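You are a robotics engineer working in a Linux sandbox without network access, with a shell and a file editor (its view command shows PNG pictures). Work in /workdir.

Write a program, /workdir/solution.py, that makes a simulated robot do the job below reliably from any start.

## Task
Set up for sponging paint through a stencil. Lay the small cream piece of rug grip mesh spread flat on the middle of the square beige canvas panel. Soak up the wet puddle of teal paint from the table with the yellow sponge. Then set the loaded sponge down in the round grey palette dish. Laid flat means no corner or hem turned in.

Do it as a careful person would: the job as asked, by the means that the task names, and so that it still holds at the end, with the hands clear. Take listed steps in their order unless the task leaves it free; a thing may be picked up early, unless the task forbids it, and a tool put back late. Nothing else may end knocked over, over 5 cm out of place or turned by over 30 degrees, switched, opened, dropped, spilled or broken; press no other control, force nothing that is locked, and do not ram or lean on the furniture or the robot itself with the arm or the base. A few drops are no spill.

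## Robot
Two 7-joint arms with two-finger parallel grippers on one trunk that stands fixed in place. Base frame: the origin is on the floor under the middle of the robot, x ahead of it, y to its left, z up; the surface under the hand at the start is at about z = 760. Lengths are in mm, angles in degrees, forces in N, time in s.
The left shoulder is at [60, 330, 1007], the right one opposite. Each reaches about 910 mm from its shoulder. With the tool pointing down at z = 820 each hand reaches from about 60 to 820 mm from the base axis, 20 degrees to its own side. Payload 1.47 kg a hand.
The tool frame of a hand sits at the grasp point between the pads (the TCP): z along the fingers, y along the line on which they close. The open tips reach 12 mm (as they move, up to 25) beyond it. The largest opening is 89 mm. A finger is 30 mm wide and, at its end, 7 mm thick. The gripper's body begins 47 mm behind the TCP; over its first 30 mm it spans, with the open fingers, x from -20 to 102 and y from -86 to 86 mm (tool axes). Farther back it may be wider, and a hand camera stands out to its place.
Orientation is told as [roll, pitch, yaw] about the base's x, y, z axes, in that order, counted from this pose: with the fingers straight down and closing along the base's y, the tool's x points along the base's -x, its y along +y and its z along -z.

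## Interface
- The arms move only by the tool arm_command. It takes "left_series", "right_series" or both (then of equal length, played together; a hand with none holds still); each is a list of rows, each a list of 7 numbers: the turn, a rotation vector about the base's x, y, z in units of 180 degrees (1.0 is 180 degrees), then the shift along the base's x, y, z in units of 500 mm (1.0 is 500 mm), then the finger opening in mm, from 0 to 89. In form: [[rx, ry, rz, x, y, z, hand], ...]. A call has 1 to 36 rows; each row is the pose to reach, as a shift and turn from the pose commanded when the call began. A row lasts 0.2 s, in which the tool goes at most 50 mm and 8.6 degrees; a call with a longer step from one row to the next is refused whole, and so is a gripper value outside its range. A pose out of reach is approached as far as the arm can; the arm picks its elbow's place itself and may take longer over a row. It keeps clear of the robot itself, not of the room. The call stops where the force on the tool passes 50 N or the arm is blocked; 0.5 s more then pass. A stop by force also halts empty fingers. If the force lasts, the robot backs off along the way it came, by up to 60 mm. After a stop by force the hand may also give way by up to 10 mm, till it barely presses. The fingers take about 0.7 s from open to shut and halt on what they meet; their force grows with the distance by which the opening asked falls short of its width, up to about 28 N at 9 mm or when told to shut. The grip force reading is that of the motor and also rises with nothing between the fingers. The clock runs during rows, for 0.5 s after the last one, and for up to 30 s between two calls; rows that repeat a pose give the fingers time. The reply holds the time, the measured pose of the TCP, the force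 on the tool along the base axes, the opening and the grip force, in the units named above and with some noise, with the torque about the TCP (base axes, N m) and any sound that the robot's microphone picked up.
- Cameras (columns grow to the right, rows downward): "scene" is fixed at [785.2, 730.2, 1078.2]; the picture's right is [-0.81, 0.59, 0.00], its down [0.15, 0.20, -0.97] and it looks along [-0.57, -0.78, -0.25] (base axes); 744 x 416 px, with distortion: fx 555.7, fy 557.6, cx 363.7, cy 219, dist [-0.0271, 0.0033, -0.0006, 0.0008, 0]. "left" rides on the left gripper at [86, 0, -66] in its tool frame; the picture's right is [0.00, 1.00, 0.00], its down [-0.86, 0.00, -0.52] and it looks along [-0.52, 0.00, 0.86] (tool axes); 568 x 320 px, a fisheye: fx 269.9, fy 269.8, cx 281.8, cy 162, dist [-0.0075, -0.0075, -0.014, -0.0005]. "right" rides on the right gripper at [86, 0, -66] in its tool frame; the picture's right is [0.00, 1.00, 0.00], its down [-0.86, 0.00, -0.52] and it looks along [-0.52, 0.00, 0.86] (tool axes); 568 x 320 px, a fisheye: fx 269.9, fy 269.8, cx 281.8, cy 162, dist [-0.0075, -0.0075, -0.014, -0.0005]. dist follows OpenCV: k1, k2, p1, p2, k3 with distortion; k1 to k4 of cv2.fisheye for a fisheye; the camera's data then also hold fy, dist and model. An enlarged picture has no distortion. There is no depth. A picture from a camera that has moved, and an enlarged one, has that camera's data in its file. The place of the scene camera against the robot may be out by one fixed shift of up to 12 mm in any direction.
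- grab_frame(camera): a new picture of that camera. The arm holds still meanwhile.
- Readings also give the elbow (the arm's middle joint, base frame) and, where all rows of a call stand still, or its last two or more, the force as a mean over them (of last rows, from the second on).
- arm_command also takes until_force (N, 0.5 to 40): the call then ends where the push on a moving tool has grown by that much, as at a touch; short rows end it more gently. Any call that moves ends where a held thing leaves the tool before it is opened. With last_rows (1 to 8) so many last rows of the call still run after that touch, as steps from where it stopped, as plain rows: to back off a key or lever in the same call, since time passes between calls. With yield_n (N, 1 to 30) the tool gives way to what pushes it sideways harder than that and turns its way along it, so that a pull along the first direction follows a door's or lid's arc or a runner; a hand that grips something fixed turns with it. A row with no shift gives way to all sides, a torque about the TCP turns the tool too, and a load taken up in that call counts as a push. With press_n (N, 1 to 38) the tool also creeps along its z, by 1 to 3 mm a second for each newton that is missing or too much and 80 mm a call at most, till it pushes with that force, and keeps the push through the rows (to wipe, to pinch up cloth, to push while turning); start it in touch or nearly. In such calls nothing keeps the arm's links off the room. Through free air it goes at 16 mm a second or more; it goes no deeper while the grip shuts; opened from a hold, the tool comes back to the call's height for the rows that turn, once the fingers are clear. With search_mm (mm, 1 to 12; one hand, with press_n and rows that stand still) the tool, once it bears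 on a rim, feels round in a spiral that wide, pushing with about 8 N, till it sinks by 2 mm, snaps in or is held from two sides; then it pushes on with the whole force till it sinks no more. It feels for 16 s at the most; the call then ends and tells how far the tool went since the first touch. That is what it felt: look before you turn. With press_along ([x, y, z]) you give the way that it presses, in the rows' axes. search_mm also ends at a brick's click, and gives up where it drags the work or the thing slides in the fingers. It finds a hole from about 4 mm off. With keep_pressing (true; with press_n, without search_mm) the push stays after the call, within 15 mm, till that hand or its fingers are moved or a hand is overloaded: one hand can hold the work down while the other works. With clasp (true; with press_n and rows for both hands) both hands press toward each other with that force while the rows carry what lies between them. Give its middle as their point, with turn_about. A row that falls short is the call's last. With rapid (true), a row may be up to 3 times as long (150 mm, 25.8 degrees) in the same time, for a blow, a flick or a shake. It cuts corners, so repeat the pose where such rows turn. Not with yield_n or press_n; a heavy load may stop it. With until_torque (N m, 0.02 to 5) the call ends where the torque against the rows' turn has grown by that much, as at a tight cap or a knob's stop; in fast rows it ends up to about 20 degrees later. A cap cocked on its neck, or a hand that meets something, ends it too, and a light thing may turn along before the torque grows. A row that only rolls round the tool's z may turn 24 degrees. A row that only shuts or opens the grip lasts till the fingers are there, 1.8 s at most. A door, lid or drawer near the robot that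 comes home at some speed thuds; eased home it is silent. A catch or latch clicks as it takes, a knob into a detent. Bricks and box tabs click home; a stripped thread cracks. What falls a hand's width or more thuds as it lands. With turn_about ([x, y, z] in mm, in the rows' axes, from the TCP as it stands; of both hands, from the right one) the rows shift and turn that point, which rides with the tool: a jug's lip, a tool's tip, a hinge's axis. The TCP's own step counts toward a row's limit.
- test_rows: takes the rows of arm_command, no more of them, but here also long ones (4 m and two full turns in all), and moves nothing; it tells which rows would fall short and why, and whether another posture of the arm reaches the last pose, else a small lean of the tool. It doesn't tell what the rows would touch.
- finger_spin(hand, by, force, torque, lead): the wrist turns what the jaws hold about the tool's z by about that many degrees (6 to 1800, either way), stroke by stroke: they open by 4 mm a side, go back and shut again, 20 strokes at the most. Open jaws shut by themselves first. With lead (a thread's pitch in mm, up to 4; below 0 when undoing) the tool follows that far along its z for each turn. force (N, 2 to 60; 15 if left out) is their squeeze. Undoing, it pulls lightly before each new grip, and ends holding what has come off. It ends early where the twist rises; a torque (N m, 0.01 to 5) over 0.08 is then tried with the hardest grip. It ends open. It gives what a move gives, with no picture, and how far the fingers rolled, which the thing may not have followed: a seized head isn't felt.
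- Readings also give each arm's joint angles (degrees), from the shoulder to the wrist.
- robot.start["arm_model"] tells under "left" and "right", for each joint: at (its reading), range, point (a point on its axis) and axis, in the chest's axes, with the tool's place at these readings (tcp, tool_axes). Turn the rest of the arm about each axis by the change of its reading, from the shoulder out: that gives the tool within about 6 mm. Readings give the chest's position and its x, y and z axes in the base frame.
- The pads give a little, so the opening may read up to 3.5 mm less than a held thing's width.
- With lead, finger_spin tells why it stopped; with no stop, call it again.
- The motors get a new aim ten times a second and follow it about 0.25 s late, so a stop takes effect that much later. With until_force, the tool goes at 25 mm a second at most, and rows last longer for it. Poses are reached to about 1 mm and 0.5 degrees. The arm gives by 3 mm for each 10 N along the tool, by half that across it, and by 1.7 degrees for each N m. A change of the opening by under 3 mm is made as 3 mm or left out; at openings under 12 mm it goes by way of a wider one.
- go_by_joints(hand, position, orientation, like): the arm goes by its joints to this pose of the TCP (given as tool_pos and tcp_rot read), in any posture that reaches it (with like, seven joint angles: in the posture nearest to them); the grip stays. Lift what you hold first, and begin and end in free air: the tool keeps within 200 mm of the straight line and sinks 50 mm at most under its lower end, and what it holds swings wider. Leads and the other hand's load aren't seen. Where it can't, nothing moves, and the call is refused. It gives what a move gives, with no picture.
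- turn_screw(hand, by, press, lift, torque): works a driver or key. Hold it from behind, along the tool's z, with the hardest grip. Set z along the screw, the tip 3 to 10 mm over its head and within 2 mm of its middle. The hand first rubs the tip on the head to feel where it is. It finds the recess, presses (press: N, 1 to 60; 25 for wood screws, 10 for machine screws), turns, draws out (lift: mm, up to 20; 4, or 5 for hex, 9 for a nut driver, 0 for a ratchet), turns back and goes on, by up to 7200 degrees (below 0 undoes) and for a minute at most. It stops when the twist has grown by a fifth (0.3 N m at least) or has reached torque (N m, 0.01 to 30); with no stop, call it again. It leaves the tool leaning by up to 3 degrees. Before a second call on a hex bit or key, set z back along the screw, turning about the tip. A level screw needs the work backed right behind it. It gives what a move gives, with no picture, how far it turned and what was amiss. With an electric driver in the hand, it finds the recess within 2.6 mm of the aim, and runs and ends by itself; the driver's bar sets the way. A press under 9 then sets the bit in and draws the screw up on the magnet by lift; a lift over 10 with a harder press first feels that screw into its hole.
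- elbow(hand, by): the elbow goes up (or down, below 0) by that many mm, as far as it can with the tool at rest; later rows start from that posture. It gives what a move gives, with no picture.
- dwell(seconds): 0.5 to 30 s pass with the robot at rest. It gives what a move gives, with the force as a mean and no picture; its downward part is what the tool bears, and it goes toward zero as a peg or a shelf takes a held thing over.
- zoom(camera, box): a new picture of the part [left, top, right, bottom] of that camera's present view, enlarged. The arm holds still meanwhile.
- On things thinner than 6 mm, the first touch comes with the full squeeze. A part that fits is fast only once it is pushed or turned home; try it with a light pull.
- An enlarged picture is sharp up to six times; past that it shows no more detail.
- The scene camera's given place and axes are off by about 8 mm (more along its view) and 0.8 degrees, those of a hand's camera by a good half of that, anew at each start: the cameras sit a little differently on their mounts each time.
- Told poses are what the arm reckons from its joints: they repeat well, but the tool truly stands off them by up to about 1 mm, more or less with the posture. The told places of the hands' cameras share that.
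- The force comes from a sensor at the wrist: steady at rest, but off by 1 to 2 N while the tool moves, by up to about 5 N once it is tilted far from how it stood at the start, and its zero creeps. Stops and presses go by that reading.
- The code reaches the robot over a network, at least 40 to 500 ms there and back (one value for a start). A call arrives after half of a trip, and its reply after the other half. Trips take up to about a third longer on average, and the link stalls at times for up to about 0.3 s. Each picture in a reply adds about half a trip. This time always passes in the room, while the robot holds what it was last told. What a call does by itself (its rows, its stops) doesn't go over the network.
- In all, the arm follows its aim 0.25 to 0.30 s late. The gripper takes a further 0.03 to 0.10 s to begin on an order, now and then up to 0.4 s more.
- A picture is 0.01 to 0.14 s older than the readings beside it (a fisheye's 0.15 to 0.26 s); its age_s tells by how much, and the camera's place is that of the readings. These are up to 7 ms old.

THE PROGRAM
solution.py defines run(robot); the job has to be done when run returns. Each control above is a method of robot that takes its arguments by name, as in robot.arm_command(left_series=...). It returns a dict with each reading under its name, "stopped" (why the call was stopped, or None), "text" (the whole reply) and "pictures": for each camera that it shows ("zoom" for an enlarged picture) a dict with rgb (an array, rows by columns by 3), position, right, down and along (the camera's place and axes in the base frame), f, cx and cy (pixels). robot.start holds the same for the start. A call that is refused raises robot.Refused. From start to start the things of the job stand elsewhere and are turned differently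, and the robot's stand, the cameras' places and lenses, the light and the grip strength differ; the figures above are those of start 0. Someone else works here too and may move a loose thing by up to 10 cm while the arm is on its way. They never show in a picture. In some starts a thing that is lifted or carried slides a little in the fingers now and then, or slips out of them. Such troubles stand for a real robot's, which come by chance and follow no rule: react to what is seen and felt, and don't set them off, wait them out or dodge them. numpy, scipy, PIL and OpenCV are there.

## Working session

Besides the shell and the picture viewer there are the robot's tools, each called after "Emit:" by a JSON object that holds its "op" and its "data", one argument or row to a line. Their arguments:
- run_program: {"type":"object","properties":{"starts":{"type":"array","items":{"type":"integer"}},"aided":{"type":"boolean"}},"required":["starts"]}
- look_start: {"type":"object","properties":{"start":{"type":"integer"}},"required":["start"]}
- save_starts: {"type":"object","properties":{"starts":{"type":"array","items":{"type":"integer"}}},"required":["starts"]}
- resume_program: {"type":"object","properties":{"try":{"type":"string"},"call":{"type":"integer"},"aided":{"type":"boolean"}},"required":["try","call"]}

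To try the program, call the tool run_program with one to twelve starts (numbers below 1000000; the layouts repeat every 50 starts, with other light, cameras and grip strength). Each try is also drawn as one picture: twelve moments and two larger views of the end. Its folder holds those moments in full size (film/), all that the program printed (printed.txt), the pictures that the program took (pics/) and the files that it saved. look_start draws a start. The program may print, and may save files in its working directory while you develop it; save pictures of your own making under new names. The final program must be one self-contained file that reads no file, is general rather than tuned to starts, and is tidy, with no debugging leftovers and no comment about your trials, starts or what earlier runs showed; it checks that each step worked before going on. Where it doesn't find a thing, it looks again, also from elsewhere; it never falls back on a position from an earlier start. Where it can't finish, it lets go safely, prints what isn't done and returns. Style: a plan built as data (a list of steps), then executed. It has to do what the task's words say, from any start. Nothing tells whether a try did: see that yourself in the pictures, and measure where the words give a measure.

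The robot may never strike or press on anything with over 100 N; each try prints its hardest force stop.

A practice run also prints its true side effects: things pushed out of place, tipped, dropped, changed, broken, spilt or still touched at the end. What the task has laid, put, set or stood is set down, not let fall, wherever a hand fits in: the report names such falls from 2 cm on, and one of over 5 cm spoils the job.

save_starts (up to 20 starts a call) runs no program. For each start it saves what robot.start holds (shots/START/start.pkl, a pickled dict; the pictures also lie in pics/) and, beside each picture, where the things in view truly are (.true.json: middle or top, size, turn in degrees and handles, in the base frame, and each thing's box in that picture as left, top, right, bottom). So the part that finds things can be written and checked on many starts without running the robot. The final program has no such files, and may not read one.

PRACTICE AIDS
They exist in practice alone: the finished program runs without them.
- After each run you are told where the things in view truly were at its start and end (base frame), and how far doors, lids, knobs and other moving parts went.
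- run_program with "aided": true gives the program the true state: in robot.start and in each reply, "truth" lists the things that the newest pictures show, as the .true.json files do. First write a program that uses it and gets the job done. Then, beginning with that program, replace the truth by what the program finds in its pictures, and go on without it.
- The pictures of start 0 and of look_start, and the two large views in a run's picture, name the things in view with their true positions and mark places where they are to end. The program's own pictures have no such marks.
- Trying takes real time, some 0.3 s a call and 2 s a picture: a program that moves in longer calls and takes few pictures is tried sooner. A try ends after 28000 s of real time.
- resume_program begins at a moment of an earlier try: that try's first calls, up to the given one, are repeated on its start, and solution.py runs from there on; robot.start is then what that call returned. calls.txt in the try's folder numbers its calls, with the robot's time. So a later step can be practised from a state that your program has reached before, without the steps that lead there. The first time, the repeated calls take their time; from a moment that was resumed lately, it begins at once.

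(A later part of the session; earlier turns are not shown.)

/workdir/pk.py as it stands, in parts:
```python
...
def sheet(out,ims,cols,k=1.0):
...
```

```bash
cd /workdir && cat src/e_job.py
```

```text
# ---------------------------------------------------------------- the job

FINDERS = {"mesh": find_mesh, "canvas": find_canvas, "sponge": find_sponge,
           "dish": find_dish, "puddle": find_puddle}
RADIUS = {"mesh": 42, "canvas": 100, "sponge": 38, "dish": 68, "puddle": 48}

# Poses from which a hand overlooks the table: x, y to its own side, z, pitch.
LOOKOUTS = ((375, 230, 1085, 9), (400, 420, 1060, 15), (470, 90, 1040, 20), (330, 90, 1040, 15))
REST = (330, 430, 1060)

# Ways to look at one place: the hand's shift (ahead, aside), its rise and pitch, and how far
# round the place to search. A hand with a load stays low and looks past it.
GLANCES = (((0, 0), 0, 0, 140), ((0, 0), 60, 25, 220))
GLANCES_PAST_LOAD = (((0, 0), 0, 0, 140), ((40, 110), 0, 0, 200), ((40, -110), 0, 0, 200),
                     ((110, 0), 0, 0, 200))


class Job:
    """The two arms, and what has been seen of the table."""

    def __init__(self, robot):
        readings = dict(robot.start)
        self.arms = {name: Arm(robot, readings, name) for name in ("right", "left")}
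        self.places = {}
        self.felt_table = TABLE_Z
        self.dry_stains = None

    def holder(self, thing):
        return next((arm for arm in self.arms.values() if arm.load == thing), None)

    def holds(self, thing):
        arm = self.holder(thing)
        return arm is not None and arm.still_holds(arm.picture())

    def let_go(self, arm):
        """Notes that the hand's load now lies below it."""
        self.places[arm.load] = Spot(arm.position[:2], arm.yaw)
        arm.load = None

    def rest(self, arm):
        xy = np.array([REST[0], SIDE[arm.name] * REST[1]], float)
        if not arm.load and distance(arm.position, [*xy, REST[2]]) > 30:
            arm.travel(xy, REST[2], arm.easy_yaw(xy), slack=30)

    def make_way_for(self, arm):
        self.rest(self.arms[OTHER[arm.name]])

    def floor_under(self, xy):
        """The height of what bears a thing at this place; on the dish's rim it lies aslant."""
        canvas, dish = self.places.get("canvas"), self.places.get("dish")
        if canvas:
            offset = xy - canvas.xy
            if max(abs(offset @ unit(canvas.yaw + turn)) for turn in (0, 90)) < CANVAS_SIDE / 2:
                return TABLE_Z + CANVAS_HEIGHT
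        if dish:
            beyond_rim = distance(xy, dish.xy) - DISH_WIDTH / 2
            if beyond_rim < 18:
                return TABLE_Z + (DISH_FLOOR if beyond_rim < -32 else DISH_HEIGHT / 2)
        return TABLE_Z

    def spot(self, camera, thing, centre, half):
        """Finds a thing in a picture and notes its place."""
        found = FINDERS[thing](camera, centre, half)
        if found and thing in ("mesh", "sponge") and self.floor_under(found.xy) > TABLE_Z:
            found = FINDERS[thing](camera, found.xy, 70, self.floor_under(found.xy))
        if found:
            self.places[thing] = found
        return found

    def overview(self, x, y, z, pitch):
        """A picture from each empty hand at this lookout; the one farther across goes first."""
        cameras = []
        for arm in sorted(self.arms.values(), key=lambda arm: SIDE[arm.name] * arm.position[1]):
            if not arm.load:
                if y < 200:
                    self.make_way_for(arm)
                xy = np.array([x, SIDE[arm.name] * y], float)
                arm.travel(xy, z, arm.easy_yaw(xy, 20), pitch, slack=np.inf)
                cameras.append(arm.look())
        return cameras

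    def search(self, things):
        """Looks over the whole table, from one lookout after another, until all are found."""
        missing = list(things)
        for lookout in LOOKOUTS:
            cameras = self.overview(*lookout)
            for thing in list(missing):
                views = []
                for camera in cameras:
                    below = np.array([460.0, camera["position"][1]])
                    if self.spot(camera, thing, below, np.array([270, 440])):
                        views.append((distance(self.places[thing].xy, below), self.places[thing]))
                if views:
                    self.places[thing] = min(views, key=lambda view: view[0])[1]
                    missing.remove(thing)
            if not missing:
                return
        raise Trouble("nowhere to be seen: " + ", ".join(missing))

    def locate(self, arm, thing, z, yaw):
        """Looks at a thing from over its last known place, and farther afield if it is gone."""
        last = self.places[thing].xy
        for shift, rise, pitch, half in GLANCES_PAST_LOAD if arm.load else GLANCES:
            arm.travel(last + shift @ frame(yaw), z + rise, yaw, pitch)
            if self.spot(arm.look(), thing, last, half):
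                return self.places[thing]
        self.search([thing])
        self.make_way_for(arm)
        return self.places[thing]

    def settle_over(self, arm, thing, z, yaw_for):
        """Follows a thing until two looks agree; gives its spot, or None if it is out of reach."""
        for _ in range(5):
            before = self.places[thing]
            yaw = yaw_for(before)
            spot = self.locate(arm, thing, z, yaw)
            if arm.spare_reach(spot.xy) < 0:
                return None
            overhead = distance(arm.position, [*spot.xy, z]) < 15
            if overhead and distance(spot.xy, before.xy) < 8 and abs(yaw_for(spot) - yaw) < 10:
                return spot
        raise Trouble(f"the {thing} does not stay in view")

    def clearance(self, points, things):
        return min(np.linalg.norm(points - self.places[thing].xy, axis=-1).min() - RADIUS[thing]
                   for thing in things if thing in self.places)

    def free_spot(self, thing, arms):
        """A bare place in line with the things on the table that these arms all reach."""
        ends = self.places["canvas"].xy, self.places["dish"].xy
        spots = [xy + [shift, 0] for xy in np.linspace(*ends, 40) for shift in (-25, 0, 25)]
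        spots = [xy for xy in spots if all(arm.spare_reach(xy) > 40 for arm in arms)]
        if not spots:
            raise Trouble(f"no place to set the {thing} down")
        return max(spots, key=lambda xy: self.clearance(xy, set(self.places) - {thing}))

    def carry(self, arm, goal, yaw):
        """Takes the load toward a place, bearing away from the paint and from other things."""
        start, z = arm.position[:2], CARRY_Z[arm.load]
        others = {"sponge", "puddle"} if arm.load == "mesh" else {"mesh"}

        def route(bow):
            return [start + (goal - start) * part + [bow, 0] for part in (0.25, 0.75)]

        def merit(bow):
            corners = [start, *route(bow), goal]
            line = np.vstack([np.linspace(a, b, 12) for a, b in zip(corners, corners[1:])])
            stretch = min(0.0, *(arm.spare_reach(xy) - 5 for xy in route(bow)))
            return min(self.clearance(line, others), 45) - 0.05 * bow + 10 * stretch

        bow = max((0, 30, 60, 90), key=merit) if distance(start, goal) > 200 else 0
        if bow:
            for xy in route(bow):
                arm.travel(xy, z, (arm.yaw + yaw) / 2)
        arm.travel(goal, z, yaw)

    def take(self, thing, goals, grasp, set_down):
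        """Gets a thing into a hand that reaches all its goals, by way of the other if need be."""
        for _ in range(4):
            stops = [self.places[name].xy for name in goals]
            able = [arm for arm in self.arms.values() if min(map(arm.spare_reach, stops)) > 0]
            if not able:
                raise Trouble(f"no one arm reaches the {' and the '.join(goals)}")
            wanted = max(able, key=lambda arm: min(map(arm.spare_reach, stops)))
            arm = self.holder(thing)
            if arm in able:
                return
            if arm:
                xy = self.free_spot(thing, self.arms.values())
                self.carry(arm, xy, arm.easy_yaw(xy))
                set_down(self, arm)
                continue
            xy = self.places[thing].xy
            arm = wanted if wanted.spare_reach(xy) > 0 else self.arms[OTHER[wanted.name]]
            if arm.spare_reach(xy) < 0:
                raise Trouble(f"the {thing} is out of reach")
            self.make_way_for(arm)
            if self.settle_over(arm, thing, LOOK_Z, arm.yaw_along):
                spot = self.settle_over(arm, thing, CLOSE_LOOK_Z[thing], arm.yaw_along)
                if spot:
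                    grasp(self, arm, spot)
        if not self.holder(thing):
            raise Trouble(f"the {thing} was not picked up")


def survey(job):
    job.search(["canvas", "dish", "mesh", "sponge", "puddle"])


def all_found(job):
    return set(job.places) == set(FINDERS)


def pinch_mesh(job, arm, spot):
    """Gathers a loose fold along the mesh's middle; a tight one would leave a crease."""
    floor = job.floor_under(spot.xy)
    arm.move(spot.xy, floor + TIP + 12, arm.yaw_along(spot), opening=MESH_SPAN, slack=1.5)
    touch = arm.touch_down(floor + TIP - 12, 2.0)
    if touch is None or touch > floor + TIP + 10:
        raise Trouble("the fingers did not land where the mesh should lie")
    job.felt_table = touch - TIP - 2.0 - (floor - TABLE_Z)
    arm.fingers([MESH_SPAN] * 3 + [20] + [MESH_HOLD] * 3, press_n=5)
    arm.load = "mesh"
    arm.move(z=CARRY_Z["mesh"], stride=12)


def release_mesh(job, arm):
    """Brings the hanging edges down to the surface and lets the fold spring open on it."""
    floor = job.floor_under(arm.position[:2]) + job.felt_table - TABLE_Z
    arm.move(z=floor + MESH_HANG, stride=8, slack=1.5)
    job.let_go(arm)
    arm.fingers([17, 20, 24, 30, 36])
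    arm.move(z=floor + 90, stride=15)


def pick_up_mesh(job):
    job.take("mesh", ["canvas"], pinch_mesh, release_mesh)


def holds_mesh(job):
    return job.holds("mesh")


def lay_mesh(job):
    arm = job.holder("mesh")

    def square_with(canvas):
        return arm.yaw_along(canvas, 90)

    job.carry(arm, job.places["canvas"].xy, square_with(job.places["canvas"]))
    canvas = job.settle_over(arm, "canvas", CARRY_Z["mesh"], square_with)
    if not canvas:
        raise Trouble("the canvas is out of this arm's reach")
    arm.move(canvas.xy, yaw=square_with(canvas), slack=1.5)
    release_mesh(job, arm)


def inspect(job, thing, base, is_right):
    """Whether a thing lies rightly on its base, as seen from above or else from nearer."""
    arm = max(job.arms.values(), key=lambda arm: arm.spare_reach(job.places[base].xy))
    job.make_way_for(arm)
    for z in (LOOK_Z, CLEAR_Z):
        yaw = arm.yaw_along(job.places[base], 90)
        under = job.locate(arm, base, z, yaw)
        upper = job.spot(arm.look(), thing, under.xy, 140) or job.locate(arm, thing, z, yaw)
        if is_right(upper, distance(upper.xy, under.xy)):
            return True
    return False


def mesh_is_laid(job):
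    return inspect(job, "mesh", "canvas", lambda mesh, offset: mesh.spread > 0.3 and offset < 12)


def grip_sponge(job, arm, spot):
    """Takes the sponge lightly by its sides, the fingertips well above its underside."""
    floor = job.floor_under(spot.xy)
    arm.move(spot.xy, yaw=arm.yaw_along(spot), opening=SPONGE_SPAN, slack=2.0)
    arm.move(z=floor + SPONGE_HANG, stride=12)
    arm.fingers([44, 38, SPONGE_HOLD, SPONGE_HOLD])
    while arm.grip < 1.5 * FIRM_GRIP and arm.opening > SPONGE_HEIGHT - 6:
        arm.fingers([arm.opening - 4] * 3)
    arm.load = "sponge"
    arm.move(z=CARRY_Z["sponge"], stride=12)


def lower_sponge(arm, floor):
    """Brings the sponge down onto a surface; gives the height of the touch, or None."""
    arm.move(z=floor + SPONGE_HANG + 14, stride=10)
    return arm.touch_down(floor + TIP + 2, 1.5)


def release_sponge(job, arm):
    floor = job.floor_under(arm.position[:2])
    if arm.grip > EMPTY_GRIP:
        lower_sponge(arm, floor)
    job.let_go(arm)
    arm.fingers([38, 44, 50, SPONGE_SPAN])
    arm.move(z=floor + 90, stride=15)


def pick_up_sponge(job):
    goals = [goal for goal in ("puddle", "dish") if goal in job.places]
    job.take("sponge", goals, grip_sponge, release_sponge)


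def holds_sponge(job):
    return job.holds("sponge")


def near(points, outline, margin):
    return np.array([cv2.pointPolygonTest(outline, tuple(map(float, xy)), True) > -margin
                     for xy in points], bool)


def wet_paint(job, arm):
    """The square millimetres of wet paint, as seen past either side of the held sponge.

    Teal that lies away from the puddle before any wiping is an old stain and does not count.
    """
    puddle = job.places["puddle"]
    yaw = arm.easy_yaw(puddle.xy)
    places = [puddle.xy + (25, aside) @ frame(yaw) for aside in (-100, 100)]
    teal = []
    for xy in sorted(places, key=lambda xy: distance(xy, arm.position[:2])):
        arm.travel(xy, CARRY_Z["sponge"], yaw)
        teal.append(teal_points(arm.look(), puddle.xy))
    teal = np.unique(np.vstack(teal), axis=0)
    if job.dry_stains is None:
        job.dry_stains = teal[~near(teal, puddle.outline, 25)]
    if len(job.dry_stains) and len(teal):
        teal = teal[spatial.KDTree(job.dry_stains).query(teal)[0] > 8]
    return teal


def wiping_path(paint, yaw):
    """Overlapping lanes along the fingers' closing line: over the paint, then wider and back."""
    axes = frame(yaw)
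    low, high = (paint @ axes.T).min(0), (paint @ axes.T).max(0)
    middle = (low + high) / 2
    path, way = [middle], 1
    for order, margin in ((1, np.array([8, 14])), (-1, np.array([16, 30]))):
        half = np.maximum((high - low) / 2 + margin - [SPONGE_LENGTH / 2, SPONGE_WIDTH / 2], 8)
        for lane in np.linspace(-half[0], half[0], int(np.ceil(half[0] / 14)) + 1)[::order]:
            path += [middle + [lane, -way * half[1]], middle + [lane, way * half[1]]]
            way = -way
    return np.array(path + [middle]) @ axes


def wipe(arm, paint):
    path = wiping_path(paint, arm.yaw)
    arm.move(path[0])
    touch = lower_sponge(arm, TABLE_Z)
    if touch is None or arm.grip < EMPTY_GRIP:
        raise Trouble("the sponge was not brought onto the table")
    z = max(touch - WIPE_SQUASH, TABLE_Z + TIP + 2)
    arm.fingers([arm.opening] * 5)
    for xy in path[1:]:
        arm.move(xy, z, stride=7, slack=5)
    arm.move(z=CARRY_Z["sponge"], stride=10)


def soak_up_paint(job):
    """Wipes the puddle, and then wherever beads of it have stayed behind."""
    arm = job.holder("sponge")
    for _ in range(2):
        paint = wet_paint(job, arm)
        if not len(paint):
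            return
        wipe(arm, paint)


def paint_is_gone(job):
    if len(wet_paint(job, job.holder("sponge"))) < 30:
        del job.places["puddle"]
    return "puddle" not in job.places


def set_sponge_in_dish(job):
    arm = job.holder("sponge")

    def easy(dish):
        return arm.easy_yaw(dish.xy)

    job.carry(arm, job.places["dish"].xy, easy(job.places["dish"]))
    dish = job.settle_over(arm, "dish", CARRY_Z["sponge"], easy)
    if not dish:
        raise Trouble("the dish is out of this arm's reach")
    arm.move(dish.xy, slack=2.0)
    release_sponge(job, arm)


def sponge_is_in_dish(job):
    return inspect(job, "sponge", "dish", lambda sponge, offset: offset < 18)


def clear_hands(job):
    for arm in job.arms.values():
        job.rest(arm)


def hands_are_clear(job):
    return all(arm.position[2] > CLEAR_Z and not arm.load for arm in job.arms.values())


# A step is done and then checked; if either goes wrong, its remedy's steps come before a new try.
Step = namedtuple("Step", "name do check remedy")
SURVEY = Step("find the things", survey, all_found, [])
PICK_UP_MESH = Step("pick up the mesh", pick_up_mesh, holds_mesh, [])
LAY_MESH = Step("lay the mesh flat on the middle of the canvas", lay_mesh, mesh_is_laid,
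                [PICK_UP_MESH])
PICK_UP_SPONGE = Step("pick up the sponge", pick_up_sponge, holds_sponge, [])
SOAK_UP = Step("soak up the puddle", soak_up_paint, paint_is_gone, [PICK_UP_SPONGE])
SET_SPONGE = Step("set the sponge down in the dish", set_sponge_in_dish, sponge_is_in_dish,
                  [PICK_UP_SPONGE])
REVIEW = Step("see that the mesh has stayed in place", clear_hands, mesh_is_laid,
              [PICK_UP_MESH, LAY_MESH])
CLEAR_HANDS = Step("clear the hands", clear_hands, hands_are_clear, [])

PLAN = [SURVEY, PICK_UP_MESH, LAY_MESH, PICK_UP_SPONGE, SOAK_UP, SET_SPONGE, REVIEW, CLEAR_HANDS]
RELEASES = {"mesh": release_mesh, "sponge": release_sponge}
MOST_SETBACKS = 5


def recover(job):
    """After a setback: lifts a low hand, and sets down a load that is not surely held."""
    for arm in job.arms.values():
        if arm.position[2] < CARRY_Z.get(arm.load, CLEAR_Z) - 5:
            arm.move(z=CARRY_Z.get(arm.load, CLEAR_Z), stride=12, slack=10)
        if arm.load and not arm.still_holds(arm.picture()):
            RELEASES[arm.load](job, arm)


def stow_sponge(job):
    """A sponge that may have paint in it is safest in the dish."""
    if job.holder("sponge"):
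        set_sponge_in_dish(job)


def set_loads_down(job):
    for arm in job.arms.values():
        if arm.load:
            xy = job.free_spot(arm.load, [arm])
            job.carry(arm, xy, arm.easy_yaw(xy))
            RELEASES[arm.load](job, arm)


GIVING_UP = [recover, stow_sponge, set_loads_down, clear_hands]


def run(robot):
    job = Job(robot)
    to_do, setbacks, shaken = list(PLAN), Counter(), False
    while to_do and setbacks[to_do[0].name] <= MOST_SETBACKS:
        step = to_do[0]
        try:
            if shaken:
                recover(job)
            step.do(job)
            if not step.check(job):
                raise Trouble("the check failed")
            print(f"done: {step.name}")
            to_do, shaken = to_do[1:], False
        except (Trouble, robot.Refused) as trouble:
            print(f"setback: {step.name}: {trouble}")
            setbacks[step.name] += 1
            if setbacks[step.name] <= MOST_SETBACKS:
                to_do = step.remedy + to_do
            shaken = True
    if to_do:
        for action in GIVING_UP:
            try:
                action(job)
            except (Trouble, robot.Refused) as trouble:
                print(f"while letting go: {trouble}")
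        print("not done or not confirmed: " + "; ".join(step.name for step in to_do))
```

```bash
cd /workdir && cat gain.py; cat expo.py; cat rep2.py; cat build.sh; cat src/z_debug.py; ls shots | tr '\n' ' '; ls runs; ls runs/020* | head -30
```

```text
"""replay logged looks with the exposure scaled so that the table's green is TARGET"""
import os; os.environ['OMP_NUM_THREADS']=os.environ['OPENBLAS_NUM_THREADS']='1'
exec(open('pk.py').read().split("if __name__")[0])
from multiprocessing import Pool
from collections import defaultdict
cv2.setNumThreads(1)
F={"mesh": find_mesh, "canvas": find_canvas, "sponge": find_sponge,"dish": find_dish, "puddle": find_puddle}
_bf=best_fit; H=[]
def best_fit(*a,**k):
    r=_bf(*a,**k); H.append(r[1]); return r
def getter(D,target):
    gains={}; tabs={}; rng=np.random.default_rng(0)
    def get(n):
        d=pickle.load(open(f'{D}/p{n:03d}.pkl','rb')); c=dict(d['cam'])
        g=gains.setdefault(d['name'],target/c['table'][1] if target else 1)
        if target:
            im=np.minimum(c['rgb']*g,255)
            c['rgb']=np.uint8(np.clip(im+rng.normal(0,1.0 if g>1 else 2.0,im.shape),0,255).round())
        c['table']=tabs.setdefault(d['name'],table_colour(c['rgb']))
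        return c,carried(c,d['axes'],d['pos']),d
    get(1);get(2)
    return get
def one(a):
    D,target=a; get=getter(D,target); out=[]; over=defaultdict(list); pud=None; teal=[]; laid=False
    for l in open(D+'/log.txt').read().splitlines():
        w=l.split()
        if w[0]=='PIC': pic=int(w[1]); t,c,d=get(pic); done=set()
        if w[0]=='SPOT' and w[2]!='None':
            xy=np.array(eval(l[l.index('['):l.index(']')+1])); th=w[1]
            if th=='puddle': pud=xy
            if pic<=2: over[th].append(xy); continue
            if th in done: continue
            done.add(th)
            on=(th=='mesh' and xy[1]<-200) or (th=='sponge' and xy[1]>250)
            r=F[th](c,xy+[6,-6],140,*([764] if on else []))
            key=th+('_on' if on else '')
            ok=r is not None and distance(r.xy,xy)<5 and (th!='mesh' or r.spread>0.3)
            out.append((key,ok,f'{D[5:]}:{pic}',None if r is None else round(distance(r.xy,xy),1),round(float(H[-1]),2) if th!='mesh' else r and round(float(r.spread),2)))
        if w[0]=='HOLDS' and w[2]=='True':
            out.append(('holds_'+w[1],bool({'mesh':mesh_between_fingers,'sponge':sponge_between_fingers}[w[1]](t)),f'{D[5:]}:{pic}',None,None))
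        if w[0]=='TEAL':
            n=len(teal_points(c,pud)); m=int(w[1])
            out.append(('teal_big' if m>1000 else 'teal_small',abs(n-m)<max(15,0.25*m),f'{D[5:]}:{pic}',n,m))
    for th,xys in over.items():
        rs=[F[th](c,np.array([460,c['position'][1]]),np.array([270,440])) for c in (get(1)[1],get(2)[1])]
        e=[None if r is None else round(distance(r.xy,np.mean(xys,0))) for r in rs]
        out.append(('over_'+th,any(x is not None for x in e) and all(x is None or x<25 for x in e),D[5:],e,None))
    return out
if __name__=='__main__':
  dirs=sorted(glob.glob('runs/013_*')+glob.glob('runs/016_*'))
  for target in map(float,sys.argv[1:]):
    with Pool(os.cpu_count()) as p: R=sum(p.map(one,[(D,target) for D in dirs]),[])
    print('== target',target)
    for k in sorted({r[0] for r in R}):
        Q=[r for r in R if r[0]==k]; bad=[r[2:] for r in Q if not r[1]]
        sc=[r[4] for r in Q if r[1] and isinstance(r[4],float)]
        print(f'{k:14s} {len(Q)-len(bad)}/{len(Q)}',('min %.2f'%min(sc)) if sc else '',bad[:3] or '')
import os
exec(open('pk.py').read().split("if __name__")[0])
R=[]
for D in sorted(glob.glob('shots/*'),key=lambda p:int(p[6:])):
    s=pickle.load(open(D+'/start.pkl','rb'))
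    for n in('left','right'):
        R.append((int(D[6:]),n,table_colour(s['pictures'][n]['rgb'])))
R.sort(key=lambda r:-r[2][1])
print(len(R),'green percentiles',np.percentile([r[2][1] for r in R],[0,2,10,25,50,75,90,95,98,100]))
print('bright',[(a,b[0],c.astype(int).tolist()) for a,b,c in R[:int(sys.argv[1])]])
print('dark',[(a,b[0],c.astype(int).tolist()) for a,b,c in R[-6:]])
"""montage from a clean-build run's own pictures: mesh, puddle before, table after (2 views), dish"""
import json,os,re
exec(open('pk.py').read().split("if __name__")[0])
def cam(p):
    c={k:(np.array(v) if isinstance(v,list) else v) for k,v in json.load(open(p[:-3]+'json')).items()}
    c['rgb']=cv2.imread(p)[...,::-1]; c['name']=p; return c
def top(c,xy,z,half=100,step=0.8):
    g=np.moveaxis(np.indices((int(2*half/step),)*2),0,-1)*step+np.array(xy)-half
    px=project(c,np.dstack([g,np.full(g.shape[:2],float(z))])).astype(np.float32)
    return cv2.remap(np.ascontiguousarray(c['rgb']),px,None,cv2.INTER_CUBIC)
ims=[]
for D in sorted(glob.glob(f'runs/{int(sys.argv[1]):03d}_*'),key=lambda p:int(p.split('start')[1])):
    C=[cam(p) for p in sorted(glob.glob(D+'/pics/*.png')) if 'scene' not in p and '/000_' not in p]
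    first=C[:2]
    for c in C:
        c['table']=table_colour(first[0]['rgb'] if ('left' in c['name'])==('left' in first[0]['name']) else first[1]['rgb']); c['clear']=np.ones(c['rgb'].shape[:2],bool)
    pud=next(s for s in (find_puddle(c,np.array([460,c['position'][1]]),np.array([270,440])) for c in first) if s).xy
    Lf=[c for c in C if 'left' in c['name']]; R=[c for c in C if 'right' in c['name']]
    tcp=lambda c: c['position']+ (c['along']*0.52+c['down']*0.86)*86 + (c['along']*0.86-c['down']*0.52)*66
    near=[c for c in Lf if 80<distance(tcp(c)[:2],pud)<125 and abs(tcp(c)[2]-832)<3]
    ims+=[label(top(R[-1],tcp(R[-1])[:2],765),D[5:]),top(near[-6] if len(near)>5 else near[0],pud,760),top(near[-2],pud,760),top(near[-1],pud,760),top(Lf[-1],tcp(Lf[-1])[:2],778)]
sheet('v/t.png',ims,10,0.75)
cd /workdir
cat src/a_head.py src/b_camera.py src/c_find.py src/d_arm.py src/e_job.py > solution.py
if [ "$1" = dbg ]; then cat src/z_debug.py >> solution.py; fi
python3 -m py_compile solution.py


# ---- development logging
_truth = {}
def _note(r):
    for t in (r.get('truth') or []):
        _truth[t['name'] + ('_top' if 'top' in t else '')] = t
_N = {'mesh': 'rug grip mesh', 'canvas': 'canvas panel', 'sponge': 'sponge', 'dish': 'palette'}
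_play, _picture, _spot, _holds, _teal = Arm.play, Arm.picture, Job.spot, Arm.still_holds, teal_points
import pickle
_count = [0]
def play(self, rows, **o):
    r = _play(self, rows, **o)
    g = self.reading
    print(f"   {self.readings['time_s']} {self.name[0]} n{len(rows)} {o or ''} {g('tool_pos')} {g('tcp_rot')} F{g('ft_force')} gap {g('finger_gap')} gf {g('grasp_force')} j7 {g('joint angles')[6]} {(r or '')[:60]}")
    if self.readings['time_s'] > 400: raise RuntimeError('dev time cap')
    return r
def picture(self):
    c = _picture(self); _note(self.readings); _count[0] += 1
    pickle.dump(dict(cam=c, axes=self.axes(), pos=self.position, load=self.load, name=self.name, truth=self.readings.get('truth'), gap=self.reading('finger_gap'), gf=self.reading('grasp_force')), open(f'p{_count[0]:03d}.pkl', 'wb'))
    m = _truth.get('rug grip mesh')
    extra = ''
    if m and self.load == 'mesh':
        extra = f"mesh {m['centre']} top {m['top_z']} low {[k[2] for k in m['own_corners']]}"
    if self.load == 'sponge' and 'sponge' in _truth:
        extra = f"sponge rel {((np.array(_truth['sponge']['centre']) - self.position) @ self.axes()).round(1)}"
    print(f"   PIC {_count[0]} {self.name} {extra}")
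    return c
def spot(self, camera, thing, centre, half):
    f = _spot(self, camera, thing, centre, half)
    t = _truth.get(_N.get(thing))
    e = '' if not (f and t) else f"err {(f.xy - t['centre'][:2]).round(1)} top {t.get('top_z')}"
    print('   SPOT', thing, f and (f.xy.round(1).tolist(), round(f.yaw, 1), np.round(f.spread, 2).tolist() if thing == 'mesh' else ''), e)
    return f
def holds(self, camera):
    r = _holds(self, camera); print('   HOLDS', self.load, r); return r
def teal_points(camera, centre):
    r = _teal(camera, centre); print('   TEAL', len(r)); return r
Arm.play, Arm.picture, Job.spot, Arm.still_holds = play, picture, spot, holds

_run = run
def run(robot):
    import sys, io, builtins
    log = open('log.txt', 'w')
    def quiet(*a):
        builtins.print(*a, file=log, flush=True)
        if not str(a[0]).startswith('  ') and not str(a[0]).startswith('done'): builtins.print(*a)
    globals()['print'] = quiet
    _run(robot)
0 1 10 11 12 13 14 15 16 17 18 19 2 20 2000 2001 2002 2003 2004 2005 2006 2007 2008 2009 2010 2011 2012 2013 2014 2015 2016 2017 2018 21 22 23 24 25 26 27 28 29 3 30 31 32 33 34 35 36 37 38 39 4 43 5 6 7 8 9 003_start0
004_start0
005_start0
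006_start0
007_start1
008_start2
009_start0
010_start0
011_start0
011_start1
011_start2
011_start3
012_start10
012_start11
012_start12
012_start13
012_start4
012_start5
012_start6
012_start7
012_start8
012_start9
013_start14
013_start15
013_start16
013_start17
013_start18
013_start19
013_start20
013_start21
014_start22
014_start23
014_start24
014_start25
014_start26
014_start27
014_start28
014_start29
015_start24
015_start26
015_start27
015_start28
016_start30
016_start31
016_start32
016_start33
016_start34
016_start35
016_start36
016_start37
016_start38
016_start39
017_start32
017_start33
018_start1060
018_start1161
018_start1262
018_start151
018_start252
018_start353
018_start454
018_start555
018_start656
018_start757
018_start858
018_start959
019_start0
019_start3
020_start40
020_start41
020_start42
020_start43
020_start44
020_start45
020_start46
020_start47
020_start48
020_start49
runs/020_start40:
calls.txt
film
film.png
pics
printed.txt
solution.py

runs/020_start41:
calls.txt
film
film.png
pics
printed.txt
solution.py

runs/020_start42:
calls.txt
film
film.png
pics
printed.txt
solution.py

runs/020_start43:
calls.txt
film
film.png
pics
printed.txt
```

```bash
cd /workdir && cat pk.py ed.py; ls runs/020_start43/pics; cat runs/020_start43/printed.txt; sed -i 's/^    C=\[cam(p)/    if "not done" in open(D+"\/printed.txt").read(): print("skipped",D); continue\n    C=[cam(p)/' rep2.py && python3 rep2.py 20
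```

```text
import pickle,sys,time
exec(''.join(open(f'src/{n}.py').read() for n in('a_head','b_camera','c_find','d_arm')))
np.set_printoptions(precision=2,suppress=True,linewidth=200)
import glob
def rundir(r): return glob.glob(f'runs/{int(r):03d}_*')[0]
def load(r,n):
    d=pickle.load(open(f'{rundir(r)}/p{int(n):03d}.pkl','rb'))
    d['base']=carried(d['cam'],d['axes'],d['pos'])
    d['T']={t['name']+('_top' if 'top' in t else ''):t for t in (d['truth'] or [])}
    return d
def sheet(out,ims,cols,k=1.0):
    h=max(i.shape[0] for i in ims); w=max(i.shape[1] for i in ims); L=[]
    for im in ims:
        if im.ndim==2: im=np.dstack([im]*3)
        t=np.zeros((h,w,3),np.uint8); t[:im.shape[0],:im.shape[1]]=im; L.append(t)
    while len(L)%cols: L.append(np.zeros((h,w,3),np.uint8))
    S=np.vstack([np.hstack(L[i:i+cols]) for i in range(0,len(L),cols)])
    if k!=1: S=cv2.resize(S,None,fx=k,fy=k,interpolation=cv2.INTER_AREA if k<1 else cv2.INTER_CUBIC)
    cv2.imwrite(out,S[...,::-1])
def label(im,t):
    im=np.ascontiguousarray(im).copy(); cv2.putText(im,str(t),(3,14),0,0.5,(255,0,0),1); return im
if __name__=='__main__':
    ims=[]
    for a in sys.argv[2:]:
        r,n=a.split(':')
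        for k in n.split(','): ims.append(label(load(r,k)['cam']['rgb'],f'{r}:{k}'))
    sheet('v/t.png',ims,int(sys.argv[1]))
def sub(path,pairs):
    s=open(path).read()
    for a,b in pairs:
        assert s.count(a)==1,(path,a,s.count(a))
        s=s.replace(a,b)
    open(path,'w').write(s)
def between(path,a,b,new):
    s=open(path).read(); i=s.index(a); j=s.index(b,i) if b else len(s); open(path,'w').write(s[:i]+new+s[j:])
000_left.json
000_left.png
000_right.json
000_right.png
000_scene.json
000_scene.png
002_left.json
002_left.png
004_right.json
004_right.png
007_right.json
007_right.png
009_left.json
009_left.png
013_right.json
013_right.png
017_left.json
017_left.png
019_left.json
019_left.png
023_right.json
023_right.png
026_right.json
026_right.png
028_left.json
028_left.png
031_left.json
031_left.png
033_right.json
033_right.png
037_right.json
037_right.png
041_left.json
041_left.png
043_left.json
043_left.png
047_right.json
047_right.png
050_right.json
050_right.png
052_left.json
052_left.png
055_right.json
055_right.png
057_left.json
057_left.png
061_left.json
061_left.png
065_right.json
065_right.png
068_right.json
068_right.png
072_left.json
072_left.png
074_left.json
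074_left.png
077_right.json
077_right.png
079_left.json
079_left.png
082_right.json
082_right.png
085_left.json
085_left.png
090_right.json
090_right.png
092_right.json
092_right.png
096_left.json
096_left.png
098_left.json
098_left.png
100_right.json
100_right.png
103_left.json
103_left.png
105_right.json
105_right.png
108_left.json
108_left.png
112_right.json
112_right.png
114_right.json
114_right.png
118_left.json
118_left.png
120_left.json
120_left.png
123_right.json
123_right.png
125_left.json
125_left.png
127_right.json
127_right.png
131_right.json
131_right.png
134_left.json
134_left.png
136_left.json
136_left.png
140_right.json
140_right.png
setback: find the things: nowhere to be seen: dish
setback: find the things: nowhere to be seen: dish
setback: find the things: nowhere to be seen: dish
setback: find the things: nowhere to be seen: dish
setback: find the things: nowhere to be seen: dish
setback: find the things: nowhere to be seen: dish
not done or not confirmed: find the things; pick up the mesh; lay the mesh flat on the middle of the canvas; pick up the sponge; soak up the puddle; set the sponge down in the dish; see that the mesh has stayed in place; clear the hands
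skipped runs/020_start43
```

View /workdir/v/t.png

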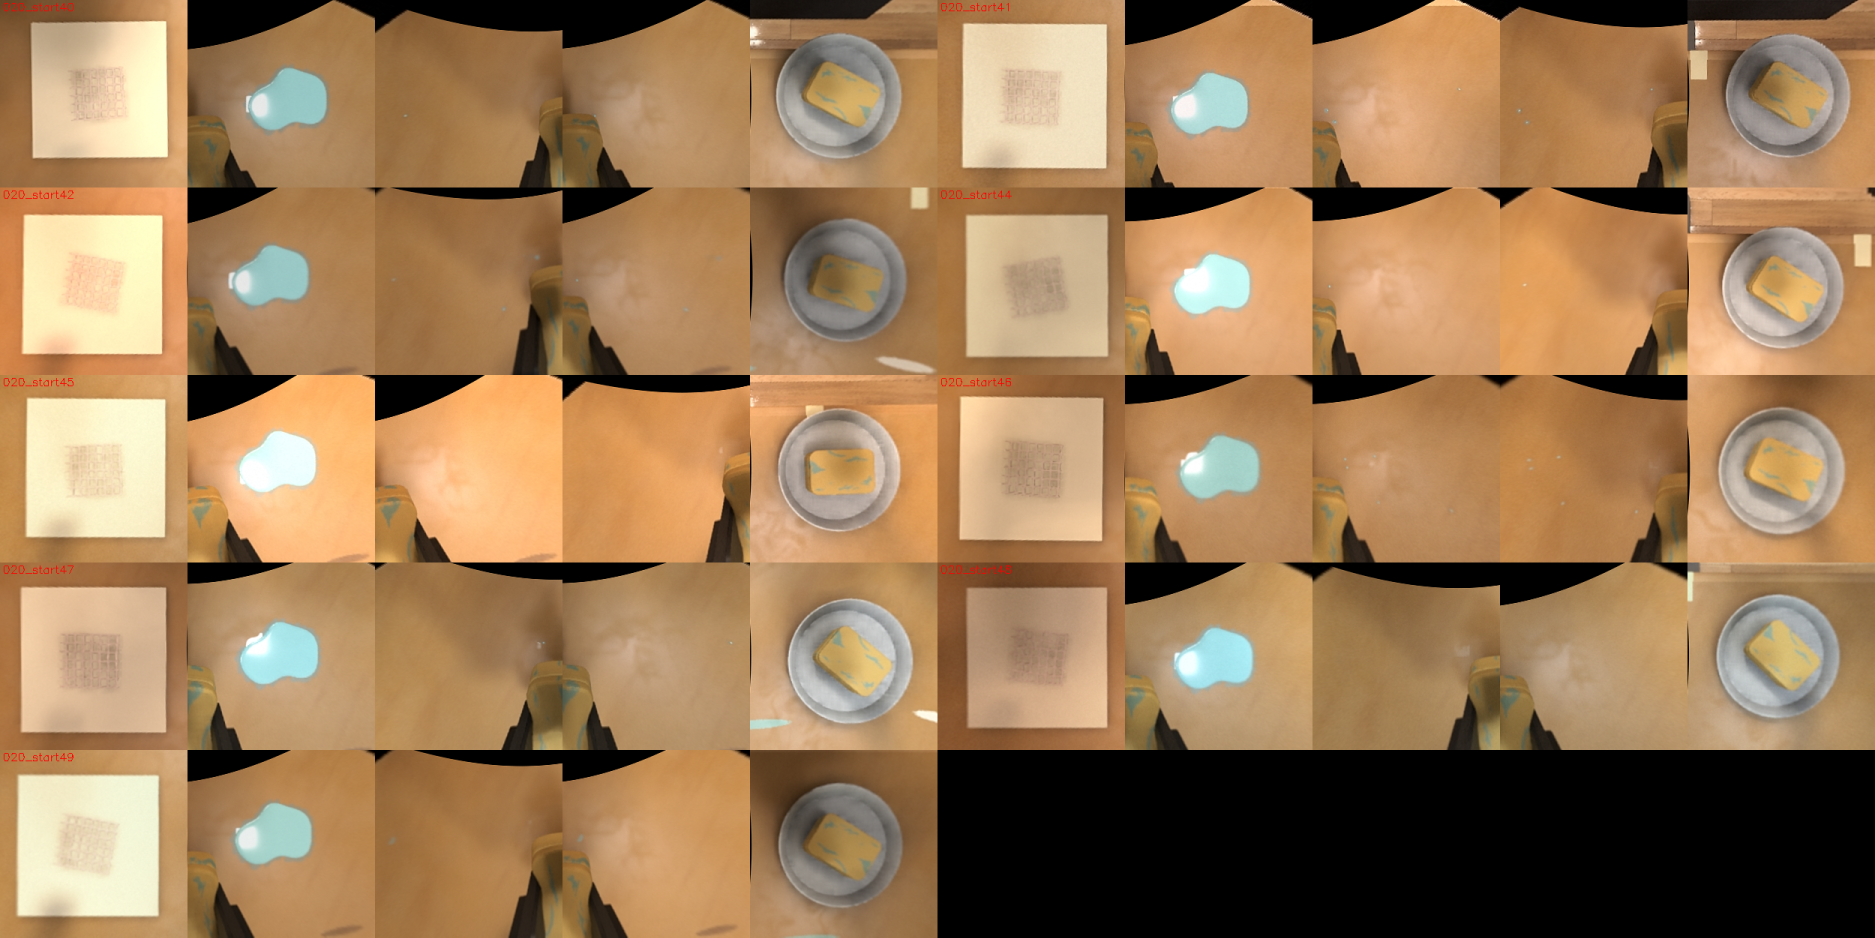

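```bash
cd /workdir && python3 - <<'E'
exec(open('pk.py').read().split("if __name__")[0])
ims=[cv2.imread(f'runs/020_start43/pics/{n}.png')[...,::-1] for n in ('002_left','004_right','009_left','017_left','019_left','000_left')]
sheet('v/u.png',ims,2,1.2)
E
```

```text
(no output)
```

View /workdir/v/u.png

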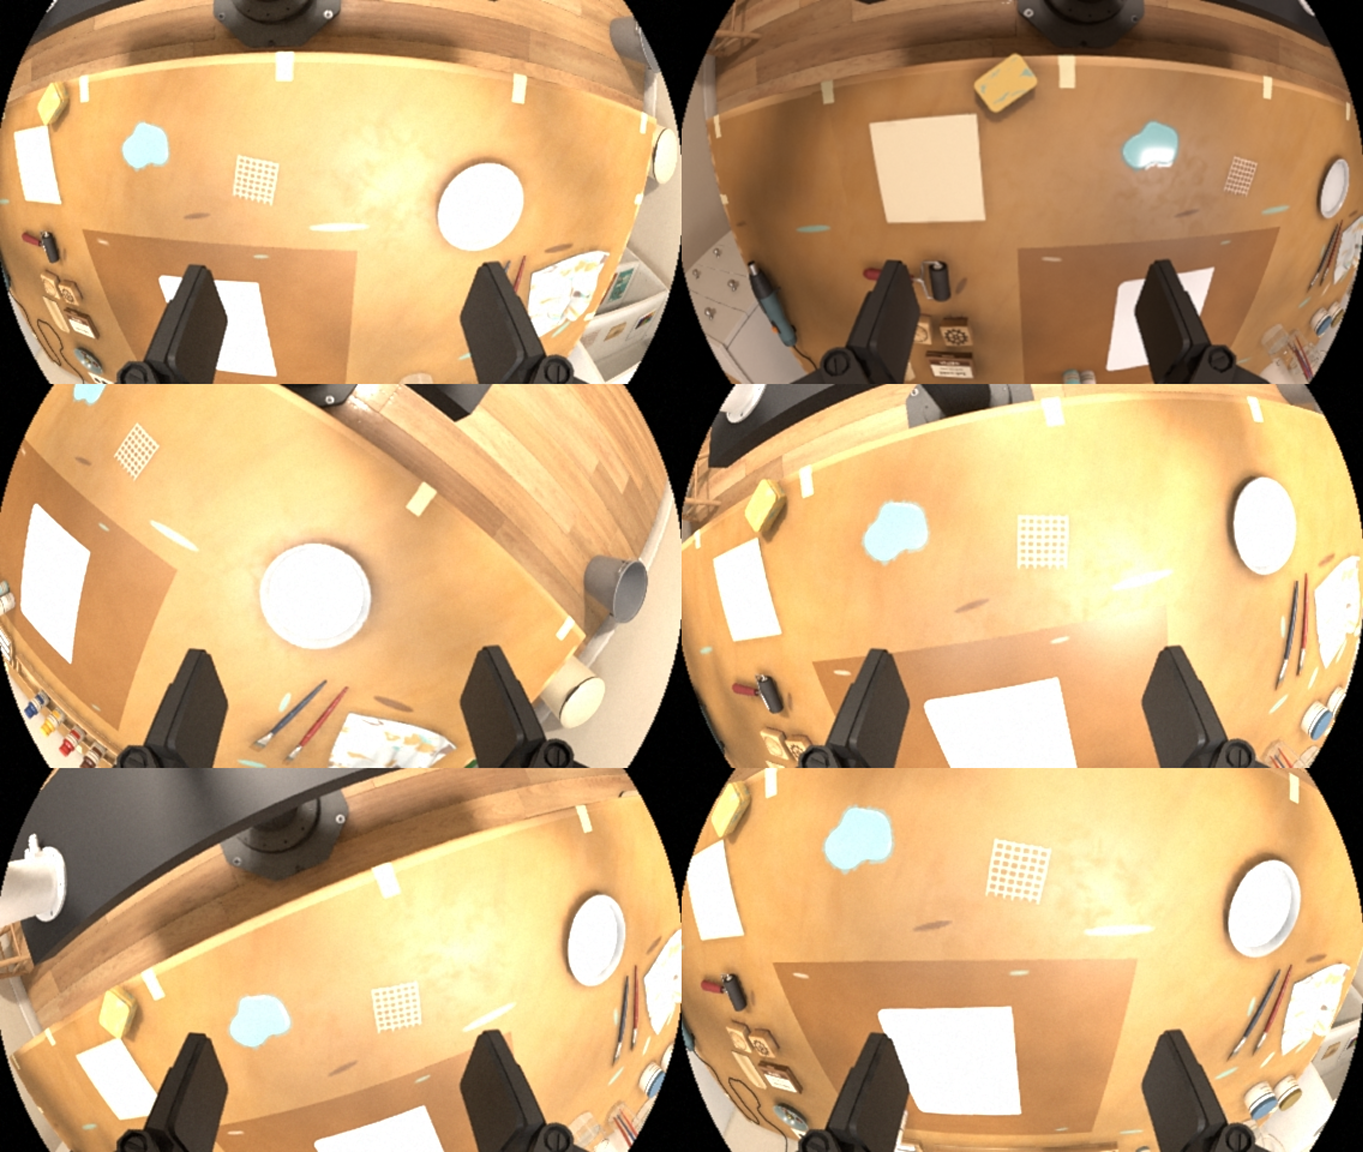

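Emit:
{"op": "save_starts", "data": {
  "starts": [3000,3001,3002,3003,3004,3005,3006,3007,3008,3009,3010,3011,3012,3013,3014,3015,3016,3017,3018,3019]
}}

```text
shots/3000: start.pkl, pics/000_scene.true.json, pics/000_right.true.json, pics/000_left.true.json
shots/3001: start.pkl, pics/000_scene.true.json, pics/000_right.true.json, pics/000_left.true.json
shots/3002: start.pkl, pics/000_scene.true.json, pics/000_right.true.json, pics/000_left.true.json
shots/3003: start.pkl, pics/000_scene.true.json, pics/000_right.true.json, pics/000_left.true.json
shots/3004: start.pkl, pics/000_scene.true.json, pics/000_right.true.json, pics/000_left.true.json
shots/3005: start.pkl, pics/000_scene.true.json, pics/000_right.true.json, pics/000_left.true.json
shots/3006: start.pkl, pics/000_scene.true.json, pics/000_right.true.json, pics/000_left.true.json
shots/3007: start.pkl, pics/000_scene.true.json, pics/000_right.true.json, pics/000_left.true.json
shots/3008: start.pkl, pics/000_scene.true.json, pics/000_right.true.json, pics/000_left.true.json
shots/3009: start.pkl, pics/000_scene.true.json, pics/000_right.true.json, pics/000_left.true.json
shots/3010: start.pkl, pics/000_scene.true.json, pics/000_right.true.json, pics/000_left.true.json
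shots/3011: start.pkl, pics/000_scene.true.json, pics/000_right.true.json, pics/000_left.true.json
shots/3012: start.pkl, pics/000_scene.true.json, pics/000_right.true.json, pics/000_left.true.json
shots/3013: start.pkl, pics/000_scene.true.json, pics/000_right.true.json, pics/000_left.true.json
shots/3014: start.pkl, pics/000_scene.true.json, pics/000_right.true.json, pics/000_left.true.json
shots/3015: start.pkl, pics/000_scene.true.json, pics/000_right.true.json, pics/000_left.true.json
shots/3016: start.pkl, pics/000_scene.true.json, pics/000_right.true.json, pics/000_left.true.json
shots/3017: start.pkl, pics/000_scene.true.json, pics/000_right.true.json, pics/000_left.true.json
shots/3018: start.pkl, pics/000_scene.true.json, pics/000_right.true.json, pics/000_left.true.json
shots/3019: start.pkl, pics/000_scene.true.json, pics/000_right.true.json, pics/000_left.true.json
```

Emit:
{"op": "save_starts", "data": {
  "starts": [3020,3021,3022,3023,3024,3025,3026,3027,3028,3029,3030,3031,3032,3033,3034,3035,3036,3037,3038,3039]
}}

```text
shots/3020: start.pkl, pics/000_scene.true.json, pics/000_right.true.json, pics/000_left.true.json
shots/3021: start.pkl, pics/000_scene.true.json, pics/000_right.true.json, pics/000_left.true.json
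shots/3022: start.pkl, pics/000_scene.true.json, pics/000_right.true.json, pics/000_left.true.json
shots/3023: start.pkl, pics/000_scene.true.json, pics/000_right.true.json, pics/000_left.true.json
shots/3024: start.pkl, pics/000_scene.true.json, pics/000_right.true.json, pics/000_left.true.json
shots/3025: start.pkl, pics/000_scene.true.json, pics/000_right.true.json, pics/000_left.true.json
shots/3026: start.pkl, pics/000_scene.true.json, pics/000_right.true.json, pics/000_left.true.json
shots/3027: start.pkl, pics/000_scene.true.json, pics/000_right.true.json, pics/000_left.true.json
shots/3028: start.pkl, pics/000_scene.true.json, pics/000_right.true.json, pics/000_left.true.json
shots/3029: start.pkl, pics/000_scene.true.json, pics/000_right.true.json, pics/000_left.true.json
shots/3030: start.pkl, pics/000_scene.true.json, pics/000_right.true.json, pics/000_left.true.json
shots/3031: start.pkl, pics/000_scene.true.json, pics/000_right.true.json, pics/000_left.true.json
shots/3032: start.pkl, pics/000_scene.true.json, pics/000_right.true.json, pics/000_left.true.json
shots/3033: start.pkl, pics/000_scene.true.json, pics/000_right.true.json, pics/000_left.true.json
shots/3034: start.pkl, pics/000_scene.true.json, pics/000_right.true.json, pics/000_left.true.json
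shots/3035: start.pkl, pics/000_scene.true.json, pics/000_right.true.json, pics/000_left.true.json
shots/3036: start.pkl, pics/000_scene.true.json, pics/000_right.true.json, pics/000_left.true.json
shots/3037: start.pkl, pics/000_scene.true.json, pics/000_right.true.json, pics/000_left.true.json
shots/3038: start.pkl, pics/000_scene.true.json, pics/000_right.true.json, pics/000_left.true.json
shots/3039: start.pkl, pics/000_scene.true.json, pics/000_right.true.json, pics/000_left.true.json
```

Emit:
{"op": "save_starts", "data": {
  "starts": [3040,3041,3042,3043,3044,3045,3046,3047,3048,3049,3050,3051,3052,3053,3054,3055,3056,3057,3058,3059]
}}

```text
shots/3040: start.pkl, pics/000_scene.true.json, pics/000_right.true.json, pics/000_left.true.json
shots/3041: start.pkl, pics/000_scene.true.json, pics/000_right.true.json, pics/000_left.true.json
shots/3042: start.pkl, pics/000_scene.true.json, pics/000_right.true.json, pics/000_left.true.json
shots/3043: start.pkl, pics/000_scene.true.json, pics/000_right.true.json, pics/000_left.true.json
shots/3044: start.pkl, pics/000_scene.true.json, pics/000_right.true.json, pics/000_left.true.json
shots/3045: start.pkl, pics/000_scene.true.json, pics/000_right.true.json, pics/000_left.true.json
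shots/3046: start.pkl, pics/000_scene.true.json, pics/000_right.true.json, pics/000_left.true.json
shots/3047: start.pkl, pics/000_scene.true.json, pics/000_right.true.json, pics/000_left.true.json
shots/3048: start.pkl, pics/000_scene.true.json, pics/000_right.true.json, pics/000_left.true.json
shots/3049: start.pkl, pics/000_scene.true.json, pics/000_right.true.json, pics/000_left.true.json
shots/3050: start.pkl, pics/000_scene.true.json, pics/000_right.true.json, pics/000_left.true.json
shots/3051: start.pkl, pics/000_scene.true.json, pics/000_right.true.json, pics/000_left.true.json
shots/3052: start.pkl, pics/000_scene.true.json, pics/000_right.true.json, pics/000_left.true.json
shots/3053: start.pkl, pics/000_scene.true.json, pics/000_right.true.json, pics/000_left.true.json
shots/3054: start.pkl, pics/000_scene.true.json, pics/000_right.true.json, pics/000_left.true.json
shots/3055: start.pkl, pics/000_scene.true.json, pics/000_right.true.json, pics/000_left.true.json
shots/3056: start.pkl, pics/000_scene.true.json, pics/000_right.true.json, pics/000_left.true.json
shots/3057: start.pkl, pics/000_scene.true.json, pics/000_right.true.json, pics/000_left.true.json
shots/3058: start.pkl, pics/000_scene.true.json, pics/000_right.true.json, pics/000_left.true.json
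shots/3059: start.pkl, pics/000_scene.true.json, pics/000_right.true.json, pics/000_left.true.json
```

```bash
cd /workdir && python3 expo.py 12; head -c 1500 shots/3000/pics/000_left.true.json; ls shots/3000 shots/3000/pics
```

```text
240 green percentiles [106.   112.56 124.9  134.   144.   154.   165.1  173.15 182.22 220.  ]
bright [(3044, 'l', [254, 220, 147]), (3008, 'r', [254, 198, 149]), (43, 'l', [252, 196, 137]), (3056, 'l', [241, 193, 140]), (3031, 'l', [237, 183, 131]), (8, 'r', [228, 182, 137]), (3006, 'r', [232, 181, 131]), (17, 'l', [231, 179, 122]), (3028, 'l', [232, 178, 118]), (3014, 'l', [235, 177, 120]), (28, 'l', [216, 176, 119]), (33, 'l', [228, 176, 120])]
dark [(36, 'r', [162, 113, 72]), (3026, 'r', [160, 111, 69]), (4, 'l', [144, 108, 71]), (26, 'r', [157, 108, 68]), (3017, 'r', [141, 107, 72]), (2001, 'r', [144, 106, 68])]
{"time_s": 0.0, "things": [{"name": "rug grip mesh", "centre": [445.0, 120.0, 761.0], "corners": [[483.0, 141.0, 761.0], [422.0, 153.0, 761.0], [411.0, 98.0, 761.0], [472.0, 86.0, 761.0]], "top_z": 761.0, "own_corners": [[422.0, 153.0, 761.0], [411.0, 98.0, 761.0], [472.0, 86.0, 761.0], [483.0, 141.0, 761.0]], "lies_open": 1.0, "box": [250, 59, 302, 111]}, {"name": "canvas face", "top": [425.0, -360.0, 764.0], "size": [140.0, 140.0], "yaw": -90.0}, {"name": "sponge", "centre": [307.0, -209.0, 774.0], "corners": [[342.0, -220.0, 772.0], [331.0, -181.0, 767.0], [272.0, -198.0, 786.0], [283.0, -237.0, 767.0]], "top_z": 788.0, "box": [27, -17, 89, 60]}, {"name": "palette", "top": [450.0, 328.0, 764.0], "size": [88.0, 88.0], "yaw": 55.0}, {"name": "palette", "centre": [450.0, 328.0, 769.0], "size": [134.0, 131.0, 18.0], "yaw": 55.0, "tilt": 0, "foot_top_z": [760.0, 778.0], "box": [382, 41, 474, 144]}, {"name": "canvas panel", "centre":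 [425.0, -360.0, 762.0], "size": [150.0, 150.0, 4.0], "yaw": -90.0, "tilt": 0, "foot_top_z": [760.0, 764.0], "box": [-4, 45, 67, 144]}, {"name": "brayer roller", "centre": [600.0, -365.0, 775.0], "moves": "turns", "axis": [-1.0, 0.07, 0.0], "pivot": [600.0, -365.0, 775.0], "now": 0.3, "shut_open": [0.0, 360.0], "box": [35, 168, 56, 202]}, {"name": "journal page", "centre": [749.0, 18.0, 761.0], "corners": [[873.0, -63.0, 761.0], [870.0, 119.0, 761.0], [620.0, 109.0, 761.0], [631.0, -73.0, 761.0]], "top_z": 761.0, "own_corners": [[620.0, 109.0, 761.0]shots/3000:
pics
start.pkl

shots/3000/pics:
000_left.json
000_left.png
000_left.true.json
000_right.json
000_right.png
000_right.true.json
000_scene.json
000_scene.png
000_scene.true.json
```

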